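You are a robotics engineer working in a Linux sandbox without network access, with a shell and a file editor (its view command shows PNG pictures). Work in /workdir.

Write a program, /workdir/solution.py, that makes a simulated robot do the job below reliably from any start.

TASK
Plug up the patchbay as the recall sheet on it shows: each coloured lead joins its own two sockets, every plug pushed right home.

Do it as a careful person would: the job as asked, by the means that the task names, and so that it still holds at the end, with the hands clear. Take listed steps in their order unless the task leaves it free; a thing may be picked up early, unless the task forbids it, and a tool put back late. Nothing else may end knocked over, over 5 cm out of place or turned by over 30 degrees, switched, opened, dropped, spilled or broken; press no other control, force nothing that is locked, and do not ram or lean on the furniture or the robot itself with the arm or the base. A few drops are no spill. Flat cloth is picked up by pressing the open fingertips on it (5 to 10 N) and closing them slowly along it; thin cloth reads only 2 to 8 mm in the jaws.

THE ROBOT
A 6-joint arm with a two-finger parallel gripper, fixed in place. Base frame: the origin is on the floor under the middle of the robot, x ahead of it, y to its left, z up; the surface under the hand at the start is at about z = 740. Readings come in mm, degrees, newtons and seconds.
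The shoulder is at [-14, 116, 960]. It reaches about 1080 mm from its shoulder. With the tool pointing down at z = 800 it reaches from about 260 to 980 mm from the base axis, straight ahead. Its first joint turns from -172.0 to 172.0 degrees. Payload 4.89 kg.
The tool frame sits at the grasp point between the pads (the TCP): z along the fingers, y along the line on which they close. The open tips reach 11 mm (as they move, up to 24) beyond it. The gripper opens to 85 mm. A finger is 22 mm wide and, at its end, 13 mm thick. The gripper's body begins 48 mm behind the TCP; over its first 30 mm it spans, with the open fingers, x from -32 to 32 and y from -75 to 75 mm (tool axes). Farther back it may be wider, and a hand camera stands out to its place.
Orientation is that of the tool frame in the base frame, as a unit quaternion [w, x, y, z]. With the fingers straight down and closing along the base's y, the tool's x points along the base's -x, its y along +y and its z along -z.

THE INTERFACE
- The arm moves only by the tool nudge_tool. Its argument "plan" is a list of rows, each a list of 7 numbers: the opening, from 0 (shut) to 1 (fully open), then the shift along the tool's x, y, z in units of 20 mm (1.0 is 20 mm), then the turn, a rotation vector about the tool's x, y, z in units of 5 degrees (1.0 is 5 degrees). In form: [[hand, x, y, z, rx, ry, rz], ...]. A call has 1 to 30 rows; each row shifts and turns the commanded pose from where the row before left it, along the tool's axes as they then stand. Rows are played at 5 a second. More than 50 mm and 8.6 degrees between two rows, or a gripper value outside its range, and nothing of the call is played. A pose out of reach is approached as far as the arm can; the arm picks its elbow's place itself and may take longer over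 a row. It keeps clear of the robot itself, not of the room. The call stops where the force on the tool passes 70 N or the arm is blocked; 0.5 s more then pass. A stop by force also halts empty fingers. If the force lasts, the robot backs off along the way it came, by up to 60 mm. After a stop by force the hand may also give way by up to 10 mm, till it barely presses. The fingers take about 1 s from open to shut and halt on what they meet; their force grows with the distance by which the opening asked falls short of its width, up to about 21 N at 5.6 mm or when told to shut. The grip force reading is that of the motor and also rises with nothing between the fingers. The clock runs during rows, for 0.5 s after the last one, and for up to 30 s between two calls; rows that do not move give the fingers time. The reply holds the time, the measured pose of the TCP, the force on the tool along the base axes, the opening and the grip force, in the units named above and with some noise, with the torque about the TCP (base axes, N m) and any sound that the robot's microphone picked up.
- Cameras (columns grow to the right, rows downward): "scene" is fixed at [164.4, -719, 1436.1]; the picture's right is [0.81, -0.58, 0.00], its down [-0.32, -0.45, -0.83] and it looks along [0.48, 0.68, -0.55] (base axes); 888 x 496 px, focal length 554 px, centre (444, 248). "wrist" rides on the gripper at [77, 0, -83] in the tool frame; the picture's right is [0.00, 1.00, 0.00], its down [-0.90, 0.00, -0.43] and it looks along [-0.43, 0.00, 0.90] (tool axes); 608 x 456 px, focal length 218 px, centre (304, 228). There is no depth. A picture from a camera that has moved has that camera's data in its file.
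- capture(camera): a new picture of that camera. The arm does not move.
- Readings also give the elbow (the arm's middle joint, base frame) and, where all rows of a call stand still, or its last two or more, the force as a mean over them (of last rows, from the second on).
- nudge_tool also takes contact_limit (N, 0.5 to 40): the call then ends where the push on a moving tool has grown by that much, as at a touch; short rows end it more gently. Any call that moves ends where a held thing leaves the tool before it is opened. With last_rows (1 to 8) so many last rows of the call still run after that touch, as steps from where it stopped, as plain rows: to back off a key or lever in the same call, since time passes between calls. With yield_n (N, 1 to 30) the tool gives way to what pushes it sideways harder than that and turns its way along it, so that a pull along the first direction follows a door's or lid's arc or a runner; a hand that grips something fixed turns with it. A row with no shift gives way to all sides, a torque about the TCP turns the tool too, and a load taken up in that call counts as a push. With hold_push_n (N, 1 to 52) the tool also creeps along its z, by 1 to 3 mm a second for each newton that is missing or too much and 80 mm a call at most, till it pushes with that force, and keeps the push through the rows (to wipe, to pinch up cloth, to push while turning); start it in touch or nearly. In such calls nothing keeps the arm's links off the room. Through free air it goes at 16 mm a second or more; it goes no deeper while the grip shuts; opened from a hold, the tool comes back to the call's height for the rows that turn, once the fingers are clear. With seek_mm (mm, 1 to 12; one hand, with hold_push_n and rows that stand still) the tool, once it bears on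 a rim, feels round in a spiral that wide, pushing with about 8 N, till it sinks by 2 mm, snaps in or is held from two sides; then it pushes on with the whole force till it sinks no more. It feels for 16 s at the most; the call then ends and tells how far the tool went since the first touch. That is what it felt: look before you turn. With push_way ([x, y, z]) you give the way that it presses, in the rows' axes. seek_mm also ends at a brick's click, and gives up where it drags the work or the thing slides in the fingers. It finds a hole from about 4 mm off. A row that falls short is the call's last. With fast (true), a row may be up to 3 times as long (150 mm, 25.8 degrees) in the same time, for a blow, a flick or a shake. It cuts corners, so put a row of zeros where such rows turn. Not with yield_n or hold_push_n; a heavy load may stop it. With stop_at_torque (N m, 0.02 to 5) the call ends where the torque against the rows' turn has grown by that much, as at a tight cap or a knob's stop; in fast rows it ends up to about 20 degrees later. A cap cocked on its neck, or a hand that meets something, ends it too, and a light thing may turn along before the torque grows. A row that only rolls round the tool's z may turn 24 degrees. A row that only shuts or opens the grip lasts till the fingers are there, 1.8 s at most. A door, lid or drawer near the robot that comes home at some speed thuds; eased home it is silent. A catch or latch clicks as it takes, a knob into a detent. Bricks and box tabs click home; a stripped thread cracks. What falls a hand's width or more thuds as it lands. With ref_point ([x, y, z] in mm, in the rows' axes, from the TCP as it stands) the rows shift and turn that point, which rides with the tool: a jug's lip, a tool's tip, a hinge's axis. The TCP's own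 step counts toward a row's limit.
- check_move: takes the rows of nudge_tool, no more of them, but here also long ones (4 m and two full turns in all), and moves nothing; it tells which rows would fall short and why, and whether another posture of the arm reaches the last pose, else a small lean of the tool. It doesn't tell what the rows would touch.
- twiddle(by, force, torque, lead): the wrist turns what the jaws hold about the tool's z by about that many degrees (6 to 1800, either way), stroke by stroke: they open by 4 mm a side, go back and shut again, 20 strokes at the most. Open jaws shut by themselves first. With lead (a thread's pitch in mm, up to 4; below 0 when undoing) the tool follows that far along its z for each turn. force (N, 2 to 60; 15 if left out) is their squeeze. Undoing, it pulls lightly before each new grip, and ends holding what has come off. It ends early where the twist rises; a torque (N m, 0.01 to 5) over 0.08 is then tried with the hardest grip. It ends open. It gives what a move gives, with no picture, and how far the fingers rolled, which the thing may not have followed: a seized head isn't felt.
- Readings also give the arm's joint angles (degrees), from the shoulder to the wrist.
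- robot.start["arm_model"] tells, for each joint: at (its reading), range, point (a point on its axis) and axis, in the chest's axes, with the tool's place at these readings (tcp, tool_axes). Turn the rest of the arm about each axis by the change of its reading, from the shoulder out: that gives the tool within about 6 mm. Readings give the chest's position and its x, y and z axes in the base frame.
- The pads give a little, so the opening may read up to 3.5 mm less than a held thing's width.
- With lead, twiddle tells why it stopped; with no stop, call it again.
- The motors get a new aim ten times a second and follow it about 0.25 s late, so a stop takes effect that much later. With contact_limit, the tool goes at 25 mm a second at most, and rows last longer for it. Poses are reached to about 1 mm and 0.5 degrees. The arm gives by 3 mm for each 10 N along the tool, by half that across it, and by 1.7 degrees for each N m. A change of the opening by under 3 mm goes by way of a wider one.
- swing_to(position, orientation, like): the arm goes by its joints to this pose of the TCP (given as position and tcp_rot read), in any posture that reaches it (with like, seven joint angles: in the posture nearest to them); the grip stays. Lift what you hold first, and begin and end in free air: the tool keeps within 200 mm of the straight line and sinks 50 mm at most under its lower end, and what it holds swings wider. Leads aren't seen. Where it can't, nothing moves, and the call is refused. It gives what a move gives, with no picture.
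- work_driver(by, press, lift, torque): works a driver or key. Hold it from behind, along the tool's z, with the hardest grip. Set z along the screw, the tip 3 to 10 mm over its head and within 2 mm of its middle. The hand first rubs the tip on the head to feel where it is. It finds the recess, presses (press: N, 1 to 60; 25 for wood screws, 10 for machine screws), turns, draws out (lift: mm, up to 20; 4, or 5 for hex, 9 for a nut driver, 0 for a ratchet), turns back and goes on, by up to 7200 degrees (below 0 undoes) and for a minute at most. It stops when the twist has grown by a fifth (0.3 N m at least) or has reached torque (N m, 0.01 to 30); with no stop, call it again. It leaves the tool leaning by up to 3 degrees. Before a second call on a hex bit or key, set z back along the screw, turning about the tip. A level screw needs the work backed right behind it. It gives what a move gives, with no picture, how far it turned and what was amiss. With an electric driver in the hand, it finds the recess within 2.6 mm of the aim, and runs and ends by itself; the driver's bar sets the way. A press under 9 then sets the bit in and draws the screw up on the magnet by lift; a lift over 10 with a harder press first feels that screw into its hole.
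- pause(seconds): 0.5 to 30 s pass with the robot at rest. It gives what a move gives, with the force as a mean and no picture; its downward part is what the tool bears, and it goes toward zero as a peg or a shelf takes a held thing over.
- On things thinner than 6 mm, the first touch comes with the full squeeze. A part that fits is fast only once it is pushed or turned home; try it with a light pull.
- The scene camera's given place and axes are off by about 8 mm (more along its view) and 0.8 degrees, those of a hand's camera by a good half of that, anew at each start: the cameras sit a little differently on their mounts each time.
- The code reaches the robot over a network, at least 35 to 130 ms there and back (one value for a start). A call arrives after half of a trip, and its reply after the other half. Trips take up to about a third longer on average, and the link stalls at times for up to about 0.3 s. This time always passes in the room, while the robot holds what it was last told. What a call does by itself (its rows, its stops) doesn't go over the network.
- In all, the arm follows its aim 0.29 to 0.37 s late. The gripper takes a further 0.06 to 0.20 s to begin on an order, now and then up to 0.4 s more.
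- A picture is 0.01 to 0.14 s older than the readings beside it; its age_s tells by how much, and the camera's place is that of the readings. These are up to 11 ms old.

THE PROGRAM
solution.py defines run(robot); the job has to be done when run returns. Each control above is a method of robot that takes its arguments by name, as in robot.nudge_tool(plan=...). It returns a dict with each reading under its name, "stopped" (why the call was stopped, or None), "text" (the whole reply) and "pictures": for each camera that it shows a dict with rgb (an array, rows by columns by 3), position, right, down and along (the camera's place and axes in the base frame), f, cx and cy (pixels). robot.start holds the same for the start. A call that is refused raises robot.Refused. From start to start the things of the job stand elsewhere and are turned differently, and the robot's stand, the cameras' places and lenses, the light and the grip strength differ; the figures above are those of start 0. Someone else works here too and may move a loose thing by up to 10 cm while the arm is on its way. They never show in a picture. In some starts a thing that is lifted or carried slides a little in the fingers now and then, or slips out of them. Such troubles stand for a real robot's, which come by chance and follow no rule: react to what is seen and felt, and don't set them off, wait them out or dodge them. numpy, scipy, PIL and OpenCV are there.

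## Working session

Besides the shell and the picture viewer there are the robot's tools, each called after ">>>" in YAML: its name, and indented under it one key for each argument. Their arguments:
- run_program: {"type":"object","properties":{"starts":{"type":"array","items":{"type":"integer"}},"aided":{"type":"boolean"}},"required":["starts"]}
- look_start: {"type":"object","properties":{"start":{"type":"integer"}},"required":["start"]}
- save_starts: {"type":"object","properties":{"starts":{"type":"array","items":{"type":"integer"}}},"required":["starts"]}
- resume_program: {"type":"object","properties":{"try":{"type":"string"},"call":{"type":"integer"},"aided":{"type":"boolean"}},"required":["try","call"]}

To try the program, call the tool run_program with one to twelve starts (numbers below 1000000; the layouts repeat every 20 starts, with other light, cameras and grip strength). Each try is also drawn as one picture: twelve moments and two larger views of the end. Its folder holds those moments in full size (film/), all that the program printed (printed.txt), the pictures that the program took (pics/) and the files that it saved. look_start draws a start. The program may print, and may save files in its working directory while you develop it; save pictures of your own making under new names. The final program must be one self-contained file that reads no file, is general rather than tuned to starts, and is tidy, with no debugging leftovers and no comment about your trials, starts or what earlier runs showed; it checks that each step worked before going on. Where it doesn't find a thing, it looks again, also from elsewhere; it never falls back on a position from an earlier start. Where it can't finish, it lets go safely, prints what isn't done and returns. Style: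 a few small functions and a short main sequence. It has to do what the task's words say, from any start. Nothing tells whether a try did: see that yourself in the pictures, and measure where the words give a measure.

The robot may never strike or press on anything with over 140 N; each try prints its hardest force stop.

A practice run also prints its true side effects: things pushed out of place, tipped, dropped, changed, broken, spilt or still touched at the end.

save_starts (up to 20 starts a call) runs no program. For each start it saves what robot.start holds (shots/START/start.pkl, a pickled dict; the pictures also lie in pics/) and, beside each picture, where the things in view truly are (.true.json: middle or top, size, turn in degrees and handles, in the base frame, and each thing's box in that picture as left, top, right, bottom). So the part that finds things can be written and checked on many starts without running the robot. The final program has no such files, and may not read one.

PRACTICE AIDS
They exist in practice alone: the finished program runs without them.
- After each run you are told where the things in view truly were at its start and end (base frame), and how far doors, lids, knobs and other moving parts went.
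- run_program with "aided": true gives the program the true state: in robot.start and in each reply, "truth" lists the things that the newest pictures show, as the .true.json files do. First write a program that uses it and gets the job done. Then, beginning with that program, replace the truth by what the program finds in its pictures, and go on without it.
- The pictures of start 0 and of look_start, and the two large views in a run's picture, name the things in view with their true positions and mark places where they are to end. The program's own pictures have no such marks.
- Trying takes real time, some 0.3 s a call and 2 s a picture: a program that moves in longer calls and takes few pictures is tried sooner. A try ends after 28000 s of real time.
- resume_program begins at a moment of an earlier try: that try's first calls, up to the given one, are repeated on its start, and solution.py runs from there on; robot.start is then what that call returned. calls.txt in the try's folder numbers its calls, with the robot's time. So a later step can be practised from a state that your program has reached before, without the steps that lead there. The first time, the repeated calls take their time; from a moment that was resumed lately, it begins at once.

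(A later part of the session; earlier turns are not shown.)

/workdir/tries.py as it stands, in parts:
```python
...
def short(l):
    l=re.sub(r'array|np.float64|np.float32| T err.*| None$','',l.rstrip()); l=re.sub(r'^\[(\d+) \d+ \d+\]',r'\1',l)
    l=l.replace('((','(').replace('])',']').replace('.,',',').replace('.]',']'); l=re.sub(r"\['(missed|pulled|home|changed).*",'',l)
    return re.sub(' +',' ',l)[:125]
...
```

```bash
cd /workdir && grep -E '^\[(9[789][0-9]|100[0-9]) ' runs/015_start53/log.txt | cut -c1-220; grep track runs/015_start53/log.txt | cut -c1-60 | tail -8; sed -n '/^\[334 /,/^\[420 /p' runs/015_start53/log.txt | grep -E '\] (==|search|pulled|CAME|lost|down|push)' | sed -E 's/array|np.float64//g' | cut -c1-150
```

```text
[972 1888 3486] == white 2 0.00 ['missed', 'pulled', 'pulled']
[974 1892 3489] search (18, -387) []
[976 1894 3492] search (-92, -271) []
[978 1896 3494] search (-200, -300) []
[980 1899 3497] search (-200, 0) []
[982 1902 3501] search (-200, 300) []
[982 1902 3501] spots {0: (0, None)} -> (inf, None)
[984 1905 3504] cable [-169.3  151.6    2.5] 10 0.9288891
[986 1908 3507] cable [-168.7  154.9    2.5] 10 0.9864607
[988 1913 3520] down [-0.   0.6  0.6] [-0.4  0.4  0. ]
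[989 1914 3525] cable shut 3.90 [-168.7  155.3   24.8]
[992 1930 3580] pulled [-183.   181.5   55.4] 3.90 [ 2.1 -2.9  1.4]
[995 1935 3602] == white 2 0.00 ['missed', 'pulled', 'pulled', 'pulled']
[996 1936 3614]    STOP stopped in row 4: the force on the tool passed its limit at 79 N (the readings are from after the stop); the commanded pose is now the measured one
[996 1936 3614]    SHORT [517.8 208.3 944.4] [500.5 274.7 964.7] , 0.0004, 1.0]] stops so far: 1, the hardest at 79 N stopped in row 4: the force on the tool passed its limit at 79 N (the readings are from after the stop
[997 1936 3617] search (-260, 307) [(array([-23., 136.,  45.]), 20, 0.58, np.float64(inf)), (array([-50., 147.,  45.]), 116, 0.56, np.float64(inf))]
[997 1936 3617] spots {0: (0, None)} -> (inf, None)
[999 1939 3627] cable [-121.1  130.3    2.5] -10 0.9349059
[1001 1942 3635] cable [-117.4  124.6    2.5] 10 0.99977803
[1003 1946 3653] down [ 0.7  0.1 13.9] [1.4 1.2 4.1]
[1004 1947 3662] cable shut 15.60 [-116.9  123.7   38.2]
[1004 1947 3662] pulled [-116.9  123.7   38.2] 15.60 [1.5 0.9 5.7]
[1007 1953 3681] == white 2 0.00 ['missed', 'pulled', 'pulled', 'pulled', 'pulled']
[1009 1954 3685] search (-23, 136) [(array([-29., 153.,   7.]), -12, 0.89, np.float64(inf))]
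[1009 1954 3685] spots {0: (0, None)} -> (inf, None)
[729 1409 2656] track [0. 0. 0. 0.] 6
[749 1451 2727] track [-0.2 -0.2 -0.  -0. ] 6
[787 1528 2839] track [ 0.2  0.2 -0.  -0.1] 4
[830 1630 3034] track [-0.   0.  -0.   0.1] 5
[847 1664 3090] track [-0.2 -0.4 -0.  -0.1] 4
[869 1709 3165] track [-0.1 -0.2 -0.  -0. ] 3
[885 1745 3227] track [ 0.4  0.4 -0.   0. ] 3
[906 1787 3295] track [ 0.1  0.5  0.  -0. ] 1
[334 620 1360] == red 0 0.00 []
[336 622 1362] search (-200, 255) [(([-217.,  267.,    7.]), 76, 0.98, (4.0))]
[340 631 1368] down [-0.5 -0.2 -2.6] [ 0.   0.8 -0.7]
[349 650 1399] push [-1.1  1.2  0.5] [-2.   1.3 -0.6] 1
[351 653 1402] == pink 11 0.00 []
[355 658 1406] search (-119, -178) [(([-113., -155.,    7.]), -4, 0.98, (4.0)), (([-124., -200.,    7.]), -4, 0.97, (5.0))]
[355 658 1406] CAME OUT 10
[357 661 1408] == red 10 0.00 ['home']
[359 663 1410] search (-120, 65) [(([-30.,  65.,  45.]), -12, 0.91, (inf))]
[365 673 1427] down [0.5 0.1 5.3] [ 0.  -0.1  1.1]
[368 680 1444] pulled [-130.4   77.    46.3] 4.60 [-1.6  1.6 -0.3]
[370 683 1451] == red 10 0.00 ['home', 'pulled']
[372 685 1453] search (-260, 45) []
[374 686 1455] search (-370, 31) []
[376 689 1457] search (-200, 300) []
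[378 692 1460] search (-200, 0) []
[380 694 1463] search (-200, -300) []
[386 706 1480] down [ 0.6 -0.4  9.6] [1.  0.4 1.7]
[389 712 1494] pulled [-163.7   95.6  105.1] 3.60 [ 3.4 -1.7 -1.7]
[392 717 1502] == red 10 0.00 ['home', 'pulled', 'pulled']
[394 718 1504] search (-260, 45) [(([-30.,  68.,  45.]), -4, 0.57, (inf))]
[400 729 1525] down [1.  0.9 4.7] [0.6 0.8 2.6]
[405 752 1591] pulled [-260.8  124.9   45.2] 4.10 [-0.2 -0.4  0.2]
[407 755 1595] == red 10 0.00 ['home', 'pulled', 'pulled', 'pulled']
[409 758 1598] search (-260, 45) [(([-257.,   50.,    7.]), -100, 1.0, (1.0))]
[413 768 1604] down [ 0.1 -0.5 -2.2] [ 0.   0.2 -0.2]
[423 802 1686] push [-21.2  -0.4  -2.3] [-7.   1.  -0.4] 0
[429 810 1707] == red 10 0.00 ['home', 'pulled', 'pulled', 'pulled', 'missed']
[431 812 1709] search (-257, 50) [(([-53.,  56.,   7.]), -12, 0.67, (inf))]
[437 822 1726] down [ 0.5 -0.6  2.5] [-0.2  0.5  2.7]
[442 845 1779] pulled [-260.8  125.6   45.2] 3.60 [-0.2 -0.5 -0.2]
[444 849 1785] == red 10 0.00 ['home', 'pulled', 'pulled', 'pulled', 'missed', 'pulled']
[446 852 1789] search (-260, 45) [(([-260.,   72.,    7.]), -100, 0.98, (4.0))]
[450 862 1797] down [-0.4 -0.3 -2.4] [ 0.  -0.1  0.4]
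[461 898 1905] push [-20.9   1.4  -1.4] [-11.2   0.5   0.6] 0
[467 905 1930] == red 10 0.00 ['home', 'pulled', 'pulled', 'pulled', 'missed', 'pulled', 'missed']
[469 907 1936] search (-260, 72) [(([-53.,  56.,   7.]), -12, 0.71, (inf))]
[475 918 1954] down [-0.5  0.1  0.6] [ 0.2 -0.9  0.8]
[480 939 2000] pulled [-240.2  126.    45.5] 3.60 [ 0.1  0.5 -0.5]
[482 943 2004] == red 10 0.00 ['home', 'pulled', 'pulled', 'pulled', 'missed', 'pulled', 'missed', 'pulled']
[484 946 2007] search (-240, 45) [(([-238.,   62.,    7.]), -100, 0.99, (2.0))]
[488 956 2015] down [-0.1 -0.4 -2. ] [-0.3 -0.6 -0.2]
[498 990 2097] push [-21.9   0.6   1.4] [-7.5  0.8 -2.8] 0
[504 999 2124] == red 10 0.00 ['home', 'pulled', 'pulled', 'pulled', 'missed', 'pulled', 'missed', 'pulled', 'missed']
[506 1000 2126] search (-238, 62) [(([-66.,  49.,   7.]), -20, 0.88, (60.0))]
[510 1009 2140] down [-0.5 -0.1 -0.3] [-0.2  0.3  1.3]
[521 1027 2182] push [-19.5   0.3  -1.1] [-9.2  0.2 -2.6] 0
[527 1036 2203] == red 10 0.00 ['home', 'pulled', 'pulled', 'pulled', 'missed', 'pulled', 'missed', 'pulled', 'missed', 'missed']
[529 1037 2205] search (-66, 49) [(([-61.,  55.,   7.]), -12, 0.98, (2.0))]
[533 1043 2210] == red 10 0.00 ['home', 'pulled', 'pulled', 'pulled', 'missed', 'pulled', 'missed', 'pulled', 'missed', 'missed', 'missed']
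[535 1044 2213] search (-61, 55) [(([-61.,  54.,   7.]), -12, 0.96, (303.0))]
[541 1055 2227] down [-0.1 -0.2  0.5] [ 0.7 -0.7  0.7]
[546 1078 2268] pulled [-261.1  126.6   46. ] 3.70 [ 0.8 -0.2 -0.7]
[548 1082 2270] == pink 11 0.00 ['changed']
[552 1088 2275] search (-119, -178) [(([-113., -156.,    7.]), -4, 0.99, (3.0)), (([-124., -201.,    7.]), -4, 0.99, (3.0))]
[556 1096 2283] down [ 0.5 -0.2 -1.4] [-0.9 -0.4  1.2]
[569 1124 2335] push [-0.6  1.   0.2] [-1.3  1.8  0.4] 1
[571 1128 2337] == yellow 12 0.00 []
[575 1131 2342] search (-173, 57) [(([-189.,  183.,    7.]), -36, 0.99, (313.0)), (([-240.,  130.,    7.]), -52, 0.77, (343.0))]
[581 1141 2351] down [0.4 0.2 0.5] [0.  0.  0.3]
[585 1155 2377] pulled [-300.8  299.7   46.2] 4.50 [-0.2 -1.3  0.5]
[587 1158 2382] == yellow 12 0.00 ['pulled']
[591 1164 2388] search (-90, 300) [(([-106.,  293.,    7.]), -12, 0.74, (101.0)), (([-112.,  275.,    7.]), -20, 0.72, (113.0))]
[595 1170 2394] down [-0.1  0.4 12.2] [-0.4 -0.6  0.3]
[597 1174 2397] == yellow 12 0.00 ['pulled', 'missed']
[601 1179 2403] search (-106, 293) [(([-113.,  274.,    7.]), -20, 0.79, (111.0)), (([-104.,  292.,    7.]), -12, 0.74, (395.0))]
[605 1186 2409] down [-0.4  0.4 13.1] [ 0.2 -0.3  0.7]
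[607 1190 2413] == yellow 12 0.00 ['pulled', 'missed', 'missed']
[611 1195 2418] search (-113, 274) [(([-105.,  292.,    7.]), -12, 0.73, (395.0)), (([-112.,  275.,    7.]), -20, 0.73, (406.0))]
[617 1204 2428] down [-0.6 -0.6  5.2] [-0.8  0.2  1.3]
[621 1222 2452] pulled [-299.9  300.2   45. ] 3.90 [-0.4  0.  -0.5]
[623 1225 2455] == yellow 12 0.00 ['pulled', 'missed', 'missed', 'pulled']
[627 1231 2460] search (-90, 300) [(([-105.,  292.,    7.]), -12, 0.78, (82.0)), (([-97., 277.,   7.]), -20, 0.77, (69.0))]
[631 1238 2466] down [ 0.2 -0.4 12.2] [-0.6  0.4  0.7]
[633 1241 2468] == yellow 12 0.00 ['pulled', 'missed', 'missed', 'pulled', 'missed']
[637 1246 2473] search (-97, 277) [(([-104.,  292.,    7.]), -12, 0.8, (83.0)), (([-98., 277.,   7.]), -20, 0.75, (372.0))]
[641 1253 2479] down [ 0.5 -0.1 12.1] [-0.6 -0.2  0.1]
[643 1256 2481] == yellow 12 0.00 ['pulled', 'missed', 'missed', 'pulled', 'missed', 'missed']
[647 1262 2486] search (-104, 292) [(([-105.,  291.,    7.]), -12, 0.81, (377.0)), (([-97., 277.,   7.]), -12, 0.73, (372.0))]
[653 1271 2495] down [-0.1 -0.7  5.4] [-0.5 -0.4  0.9]
[654 1273 2497] pulled [-289.3  279.    29.5] 0.00 [ 0.4 -0.7  0.1]
[656 1277 2500] == yellow 12 0.00 ['pulled', 'missed', 'missed', 'pulled', 'missed', 'missed', 'pulled']
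[660 1282 2507] search (-105, 291) [(([-99., 271.,   7.]), -12, 0.73, (378.0))]
[666 1292 2515] down [-0.1  0.3  0.4] [-0.2  0.1  0.1]
[670 1305 2541] pulled [-299.9  299.6   45.6] 4.60 [ 0.6  1.1 -0.3]
[672 1309 2544] == yellow 12 0.00 ['pulled', 'missed', 'missed', 'pulled', 'missed', 'missed', 'pulled', 'pulled']
[676 1314 2550] search (-90, 300) [(([-105.,  292.,    7.]), -12, 0.99, (48.0)), (([-116.,  270.,    7.]), -28, 0.98, (89.0))]
[680 1321 2558] down [ 0.1 -0.4 12.5] [ 0.8 -0.7  0.5]
[682 1324 2561] == yellow 12 0.00 ['pulled', 'missed', 'missed', 'pulled', 'missed', 'missed', 'pulled', 'pulled', 'missed']
[686 1330 2567] search (-105, 292) [(([-106.,  291.,    7.]), -12, 1.0, (354.0)), (([-117.,  268.,    7.]), -28, 0.97, (78.0))]
[690 1336 2577] down [-0.4  0.1 11. ] [ 0.2 -0.4 -0.4]
[692 1340 2580] == yellow 12 0.00 ['pulled', 'missed', 'missed', 'pulled', 'missed', 'missed', 'pulled', 'pulled', 'missed', 'missed']
[696 1345 2585] search (-117, 268) [(([-106.,  292.,    7.]), -12, 1.0, (353.0)), (([-116.,  268.,    7.]), -28, 0.97, (367.0))]
[702 1355 2594] down [ 0.7 -0.1  0.6] [ 0.  -0.5  0. ]
[706 1368 2611] pulled [-300.3  298.7   44.6] 4.40 [-0.5 -0.5  0.6]
[708 1371 2614] == yellow 12 0.00 ['pulled', 'missed', 'missed', 'pulled', 'missed', 'missed', 'pulled', 'pulled', 'missed', 'missed', 'pulled']
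[712 1377 2619] search (-90, 300) [(([-105.,  289.,    7.]), -20, 0.99, (61.0)), (([-100.,  262.,    7.]), -20, 0.98, (54.0))]
[716 1384 2624] down [0.5 0.7 8. ] [-0.6 -0.6  0. ]
[718 1388 2627] == pink 5 0.00 []
[720 1390 2631] search (-220, -177) [(([-237., -136.,    7.]), -100, 0.88, (14.0))]
[724 1400 2638] down [ 0.1 -0.3 -1.3] [-0.4 -0.2  1.6]
[732 1419 2681] push [ 1.   0.7 -0.6] [-1.9  1.3  0.4] 1
[734 1422 2686] == purple 13 38.00 []
[738 1426 2692] search (-50, -376) [(([ -61., -395.,    7.]), -28, 0.99, (3.0)), (([ -39., -354.,    7.]), -20, 0.95, (7.0))]
[742 1434 2699] down [ 1.  -0.  -1.3] [-0.6  0.   1.9]
[753 1462 2751] push [ 0.   0.6 -0.3] [-1.5  1.5  0.3] 1
[755 1465 2756] == blue 14 0.00 []
[759 1469 2761] search (-116, -28) [(([-127.,   -8.,    7.]), -4, 0.99, (345.0)), (([-104.,  -48.,    7.]), -4, 0.98, (343.0))]
[765 1479 2770] down [ 0.1 -0.5  0.4] [ 0.  -0.3  0.5]
[769 1493 2798] pulled [-299.4 -301.1   44.6] 4.30 [ 1.5  0.1 -0.2]
[771 1497 2801] == blue 14 0.00 ['pulled']
[775 1501 2807] search (-90, -300) [(([-121., -340.,    7.]), -20, 0.98, (21.0)), (([-122., -307.,    7.]), -12, 0.94, (27.0))]
[779 1510 2813] down [-1.5  0.7 -1.6] [0.2 0.7 0.9]
[793 1541 2871] push [ 0.3  0.8 -0. ] [-0.9  1.2  0.3] 1
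[795 1544 2874] == blue 4 0.00 []
[797 1546 2877] search (-280, 7) [(([-260.,    9.,    7.]), 84, 1.0, (2.0))]
[801 1556 2887] down [-0.  -0.6  2.9] [-0.3 -1.2  1.4]
[803 1560 2893] == blue 4 0.00 ['missed']
[805 1563 2897] search (-260, 9) [(([-260.,    8.,    7.]), 84, 0.99, (301.0))]
[811 1574 2911] down [ 0.1 -0.5  0.4] [-0.8 -1.6  1. ]
[817 1603 2994] pulled [-220.4 -231.7   45.1] 3.70 [0.2 0.3 0. ]
[819 1607 3000] == blue 4 0.00 ['missed', 'pulled']
[821 1610 3004] search (-220, -313) [(([-222., -268.,    7.]), -124, 0.97, (61.0))]
[825 1621 3012] down [ 0.   1.1 -1.8] [-0.1 -0.5  2. ]
[834 1641 3057] push [ 0.3  0.6 -0.3] [-0.5  1.3 -0.6] 1
[836 1644 3060] == purple 7 0.00 []
[838 1646 3063] search (-260, -241) [(([-218., -207.,    7.]), -92, 0.97, (8.0))]
[842 1656 3071] down [ 1.9 -0.2 -1.7] [-0.1  0.8  0.4]
[852 1676 3120] push [ 0.7  1.2 -0.1] [-0.7  0.2  0.8] 1
[854 1679 3124] == orange 15 38.00 []
[858 1683 3130] search (-104, -254) [(([ -95., -272.,    7.]), -4, 0.98, (4.0)), (([-113., -241.,    7.]), -4, 0.98, (16.0))]
[862 1691 3137] down [ 0.9 -0.4 -0.9] [0.3 0.1 1.6]
[872 1719 3189] push [ 1.2  1.1 -0. ] [-1.2  0.6 -0.9] 1
[874 1722 3192] == orange 6 0.00 []
[876 1724 3196] search (-280, -45) [(([-284.,  -33.,    7.]), 92, 0.96, (4.0))]
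[880 1736 3205] down [ 0.6 -0.6 -1.9] [-0.5 -0.2  0.6]
[889 1756 3253] push [-0.3  0.7  0.1] [-0.8 -0.2 -0.4] 1
[891 1759 3256] == yellow 3 0.00 []
[895 1763 3260] search (-100, 262) [(([-105.,  290.,    7.]), -20, 1.0, (62.0)), (([-100.,  261.,    7.]), -20, 0.99, (52.0))]
[899 1771 3267] down [-1.3  0.9 -1.3] [ 0.9 -1.   0.3]
[910 1798 3326] push [-0.5  0.6 -0.2] [-0.5 -0.6  0.7] 1
[918 1809 3342] == white 2 0.00 []
[920 1812 3347] search (-220, 307) []
[922 1814 3350] search (-330, 215) []
[924 1817 3353] search (-200, 300) []
[926 1820 3357] search (-200, 0) []
[928 1823 3360] search (-200, -300) [(([  18., -387.,   45.]), -60, 0.56, (233.0))]
[930 1826 3363] lost at hover
[932 1829 3365] == white 2 0.00 ['missed']
[934 1832 3368] search (18, -387) []
[936 1834 3371] search (-92, -271) []
[938 1836 3374] search (-200, -300) []
[940 1839 3377] search (-200, 0) []
[942 1842 3381] search (-200, 300) []
[948 1852 3404] down [0.6 0.2 9.4] [-0.3  0.5  2.7]
[949 1854 3411] pulled [-149.5   85.7   34.2] 0.00 [2.9 1.4 2.2]
[952 1859 3428] == white 2 0.00 ['missed', 'pulled']
[954 1862 3432] search (18, -387) []
[956 1864 3436] search (-92, -271) []
[958 1866 3439] search (-200, -300) []
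[960 1869 3443] search (-200, 0) []
[962 1872 3446] search (-200, 300) []
[968 1882 3466] down [ 0.3 -0.5  7. ] [0.6 0.  2. ]
[969 1884 3470] pulled [-137.6  155.6   30.9] 0.00 [ 1.9 -2.6  2.6]
[972 1888 3486] == white 2 0.00 ['missed', 'pulled', 'pulled']
[974 1892 3489] search (18, -387) []
[976 1894 3492] search (-92, -271) []
[978 1896 3494] search (-200, -300) []
[980 1899 3497] search (-200, 0) []
[982 1902 3501] search (-200, 300) []
[988 1913 3520] down [-0.   0.6  0.6] [-0.4  0.4  0. ]
[992 1930 3580] pulled [-183.   181.5   55.4] 3.90 [ 2.1 -2.9  1.4]
[995 1935 3602] == white 2 0.00 ['missed', 'pulled', 'pulled', 'pulled']
[997 1936 3617] search (-260, 307) [(([-23., 136.,  45.]), 20, 0.58, (inf)), (([-50., 147.,  45.]), 116, 0.56, (inf))]
[1003 1946 3653] down [ 0.7  0.1 13.9] [1.4 1.2 4.1]
[1004 1947 3662] pulled [-116.9  123.7   38.2] 15.60 [1.5 0.9 5.7]
[1007 1953 3681] == white 2 0.00 ['missed', 'pulled', 'pulled', 'pulled', 'pulled']
[1009 1954 3685] search (-23, 136) [(([-29., 153.,   7.]), -12, 0.89, (inf))]
[1015 1965 3706] down [0.3 0.9 0.6] [-0.1  0.4  1.6]
[1018 1974 3735] pulled [-154.8  121.1   45.5] 3.40 [-1.  -1.2  0.5]
[1020 1978 3743] == white 2 0.00 ['missed', 'pulled', 'pulled', 'pulled', 'pulled', 'pulled']
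[1022 1980 3746] search (-260, 307) []
[1024 1983 3750] search (-370, 215) []
[1026 1985 3754] search (-200, 300) []
[1028 1989 3757] search (-200, 0) []
[1030 1992 3760] search (-200, -300) []
[1036 2003 3784] down [0.2 0.2 0.5] [-0.7  0.4  0. ]
[1039 2016 3828] pulled [-165.7  169.9   44.3] 5.20 [-0.7  0.9  0.4]
[1041 2020 3837] == white 2 0.00 ['missed', 'pulled', 'pulled', 'pulled', 'pulled', 'pulled', 'pulled']
[1043 2022 3840] search (-260, 307) []
[1045 2024 3844] search (-370, 215) []
[1047 2027 3847] search (-200, 300) []
[1049 2030 3850] search (-200, 0) []
[1051 2033 3854] search (-200, -300) []
[1057 2045 3876] down [0.6 0.1 0.6] [0.  0.9 0.9]
[1058 2046 3880] pulled [-170.5  173.2   24.6] 0.10 [-0.7  0.6 -0.1]
[1060 2050 3889] == white 2 0.00 ['missed', 'pulled', 'pulled', 'pulled', 'pulled', 'pulled', 'pulled', 'pulled']
[1062 2052 3893] search (-260, 307) [(([-34., 143.,  45.]), -4, 0.62, (inf)), (([-22., 248.,   7.]), 36, 0.59, (inf))]
[1068 2063 3920] down [ 0.9 -0.5 10.7] [-2.6  1.1  3.2]
[1069 2064 3927] pulled [-111.5  115.8   34.9] 0.00 [-1.7 -1.   3.6]
[1072 2069 3946] == white 2 0.00 ['missed', 'pulled', 'pulled', 'pulled', 'pulled', 'pulled', 'pulled', 'pulled', 'pulled']
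[1074 2071 3949] search (-34, 143) [(([-31., 153.,   7.]), -12, 0.9, (inf))]
[1080 2081 3973] down [1.3 1.3 6.5] [0.2 0.5 2.8]
[1081 2083 3979] pulled [-145.7  114.2   31.9] 0.20 [4.  3.4 4.6]
[1084 2089 4002] == white 2 0.00 ['missed', 'pulled', 'pulled', 'pulled', 'pulled', 'pulled', 'pulled', 'pulled', 'pulled', 'pulled']
[1086 2091 4006] search (-31, 153) [(([-32., 149.,   7.]), -12, 0.91, (inf))]
[1092 2101 4036] down [-0.7 -0.3 13.5] [2.6 5.2 4.1]
[1096 2122 4112] pulled [-204.6  192.    60.2] 3.60 [ 2.5 -1.9 -0.1]
[1099 2127 4124] == white 2 0.00 ['missed', 'pulled', 'pulled', 'pulled', 'pulled', 'pulled', 'pulled', 'pulled', 'pulled', 'pulled', 'pulled']
[1101 2128 4127] search (-280, 307) [(([-32., 142.,  45.]), -4, 0.58, (inf))]
[1107 2139 4148] down [0.9 0.  6. ] [-0.9  0.4  2.1]
[1108 2140 4153] pulled [-131.8   97.1   29.2] 0.00 [0.3 0.  0.2]
[1116 2152 4176] == white 2 0.00 []
[1118 2155 4179] search (-32, 142) [(([-32., 153.,   7.]), -12, 0.86, (inf))]
[1124 2165 4202] down [ 0.8  0.4 12.1] [-1.   1.9  2.5]
[1127 2181 4256] pulled [-109.8   84.5   45.8] 3.70 [-0.3  1.2  1.8]
[1129 2184 4268] == white 2 0.00 ['pulled']
[1131 2187 4271] search (-280, 307) []
[1133 2189 4274] search (-390, 215) []
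[1135 2191 4277] search (-200, 300) []
[1137 2194 4281] search (-200, 0) [(([-37., 160.,  45.]), 28, 0.6, (inf))]
[1143 2204 4305] down [ 2.   2.3 23.1] [1.5 4.2 5.7]
[1144 2206 4313] pulled [-117.6   74.4   48. ] 18.00 [2.7 4.6 7.8]
[1147 2216 4353] == white 2 0.00 ['pulled', 'pulled']
[1149 2218 4357] search (-37, 160) [(([-30., 148.,   7.]), -12, 0.89, (inf))]
[1155 2226 4373] down [ 7.   1.2 28.9] [3.5 2.4 8.5]
[1156 2228 4379] pulled [-133.5   82.3   54.7] 0.10 [ 5.9  5.4 12. ]
[1159 2234 4402] == white 2 0.00 ['pulled', 'pulled', 'pulled']
[1161 2236 4405] search (-30, 148) [(([-30., 151.,   7.]), -12, 0.85, (inf))]
[1167 2246 4426] down [ 0.4 -0.   4.5] [0.2 0.4 0.6]
[1171 2264 4494] pulled [-191.5  141.6   46.6] 3.80 [ 0.6 -0.5  0.8]
[1173 2268 4509] == white 2 0.00 ['pulled', 'pulled', 'pulled', 'pulled']
[1175 2269 4513] search (-280, 307) [(([-32., 139.,  45.]), -12, 0.61, (inf)), (([-37., 248.,   7.]), 36, 0.56, (inf))]
[1181 2279 4544] down [-0.7  0.1 10. ] [0.1 0.5 2.9]
[1182 2281 4552] pulled [-115.5   93.4   33.8] 0.00 [-2.3 -0.3  1.8]
[1184 2285 4567] == white 2 0.00 ['pulled', 'pulled', 'pulled', 'pulled', 'pulled']
[1186 2286 4571] search (-32, 139) [(([-30., 154.,   7.]), -12, 0.9, (inf))]
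[1192 2296 4588] down [-0.1 -0.5  5.3] [0.4 0.  1.5]
[1195 2310 4633] pulled [-171.5  103.6   45.8] 3.60 [-0.1 -0.8  0.1]
[1197 2313 4645] == white 2 0.00 ['pulled', 'pulled', 'pulled', 'pulled', 'pulled', 'pulled']
[1199 2315 4648] search (-280, 307) [(([-33., 141.,  45.]), -4, 0.56, (inf))]
[1205 2324 4671] down [ 0.5 -0.5 21.8] [-0.3 -0.9  5.6]
[1206 2326 4676] pulled [-117.7  106.3   46.3] 0.10 [1.1 0.4 6.7]
[1209 2332 4697] == white 2 0.00 ['pulled', 'pulled', 'pulled', 'pulled', 'pulled', 'pulled', 'pulled']
[1211 2333 4700] search (-33, 141) [(([-31., 153.,   7.]), -12, 0.9, (inf))]
[1217 2344 4723] down [ 0.6 -0.1  0.5] [-0.2  0.3  1.1]
[1220 2355 4760] pulled [-142.9   91.7   44. ] 3.30 [-0.5 -0.1 -1.2]
[1222 2359 4772] == white 2 0.00 ['pulled', 'pulled', 'pulled', 'pulled', 'pulled', 'pulled', 'pulled', 'pulled']
[1224 2361 4776] search (-280, 307) [(([-33.,  71.,  45.]), -4, 0.56, (inf)), (([-33., 143.,  45.]), -4, 0.55, (inf))]
[1230 2371 4802] down [-0.3 -0.3 11.3] [-0.6 -0.9  2. ]
[1231 2372 4810] pulled [-110.9   91.5   35.3] 0.10 [-0.1 -0.2  1.2]
[1233 2376 4828] == white 2 0.00 ['pulled', 'pulled', 'pulled', 'pulled', 'pulled', 'pulled', 'pulled', 'pulled', 'pulled']
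[1235 2377 4831] search (-33, 71) [(([-30., 171.,   7.]), -12, 0.82, (inf))]
[1241 2388 4853] down [ 0.9 -0.9  8.3] [1.5 0.4 3.9]
[1242 2389 4858] pulled [-147.9   79.2   31.8] 0.30 [0.2 0.7 1.6]
[1244 2393 4870] == white 2 0.00 ['pulled', 'pulled', 'pulled', 'pulled', 'pulled', 'pulled', 'pulled', 'pulled', 'pulled', 'pulled']
[1246 2395 4873] search (-30, 171) [(([-30., 145.,   7.]), -12, 0.9, (inf))]
[1252 2406 4897] down [1.9 0.  9.9] [2.1 1.2 1.6]
[1256 2423 4956] pulled [-191.4  137.5   44.9] 3.20 [0.6 0.1 1. ]
[1258 2426 4969] == white 2 0.00 ['pulled', 'pulled', 'pulled', 'pulled', 'pulled', 'pulled', 'pulled', 'pulled', 'pulled', 'pulled', 'pulled']
[1260 2428 4972] search (-280, 307) [(([-32., 140.,  45.]), -4, 0.67, (inf))]
[1266 2438 4996] down [0.4 0.8 7.6] [-0.8  1.8  1.9]
[1267 2440 5001] pulled [-127.3   81.2   32.1] 0.00 [1.5 2.  3.5]
```

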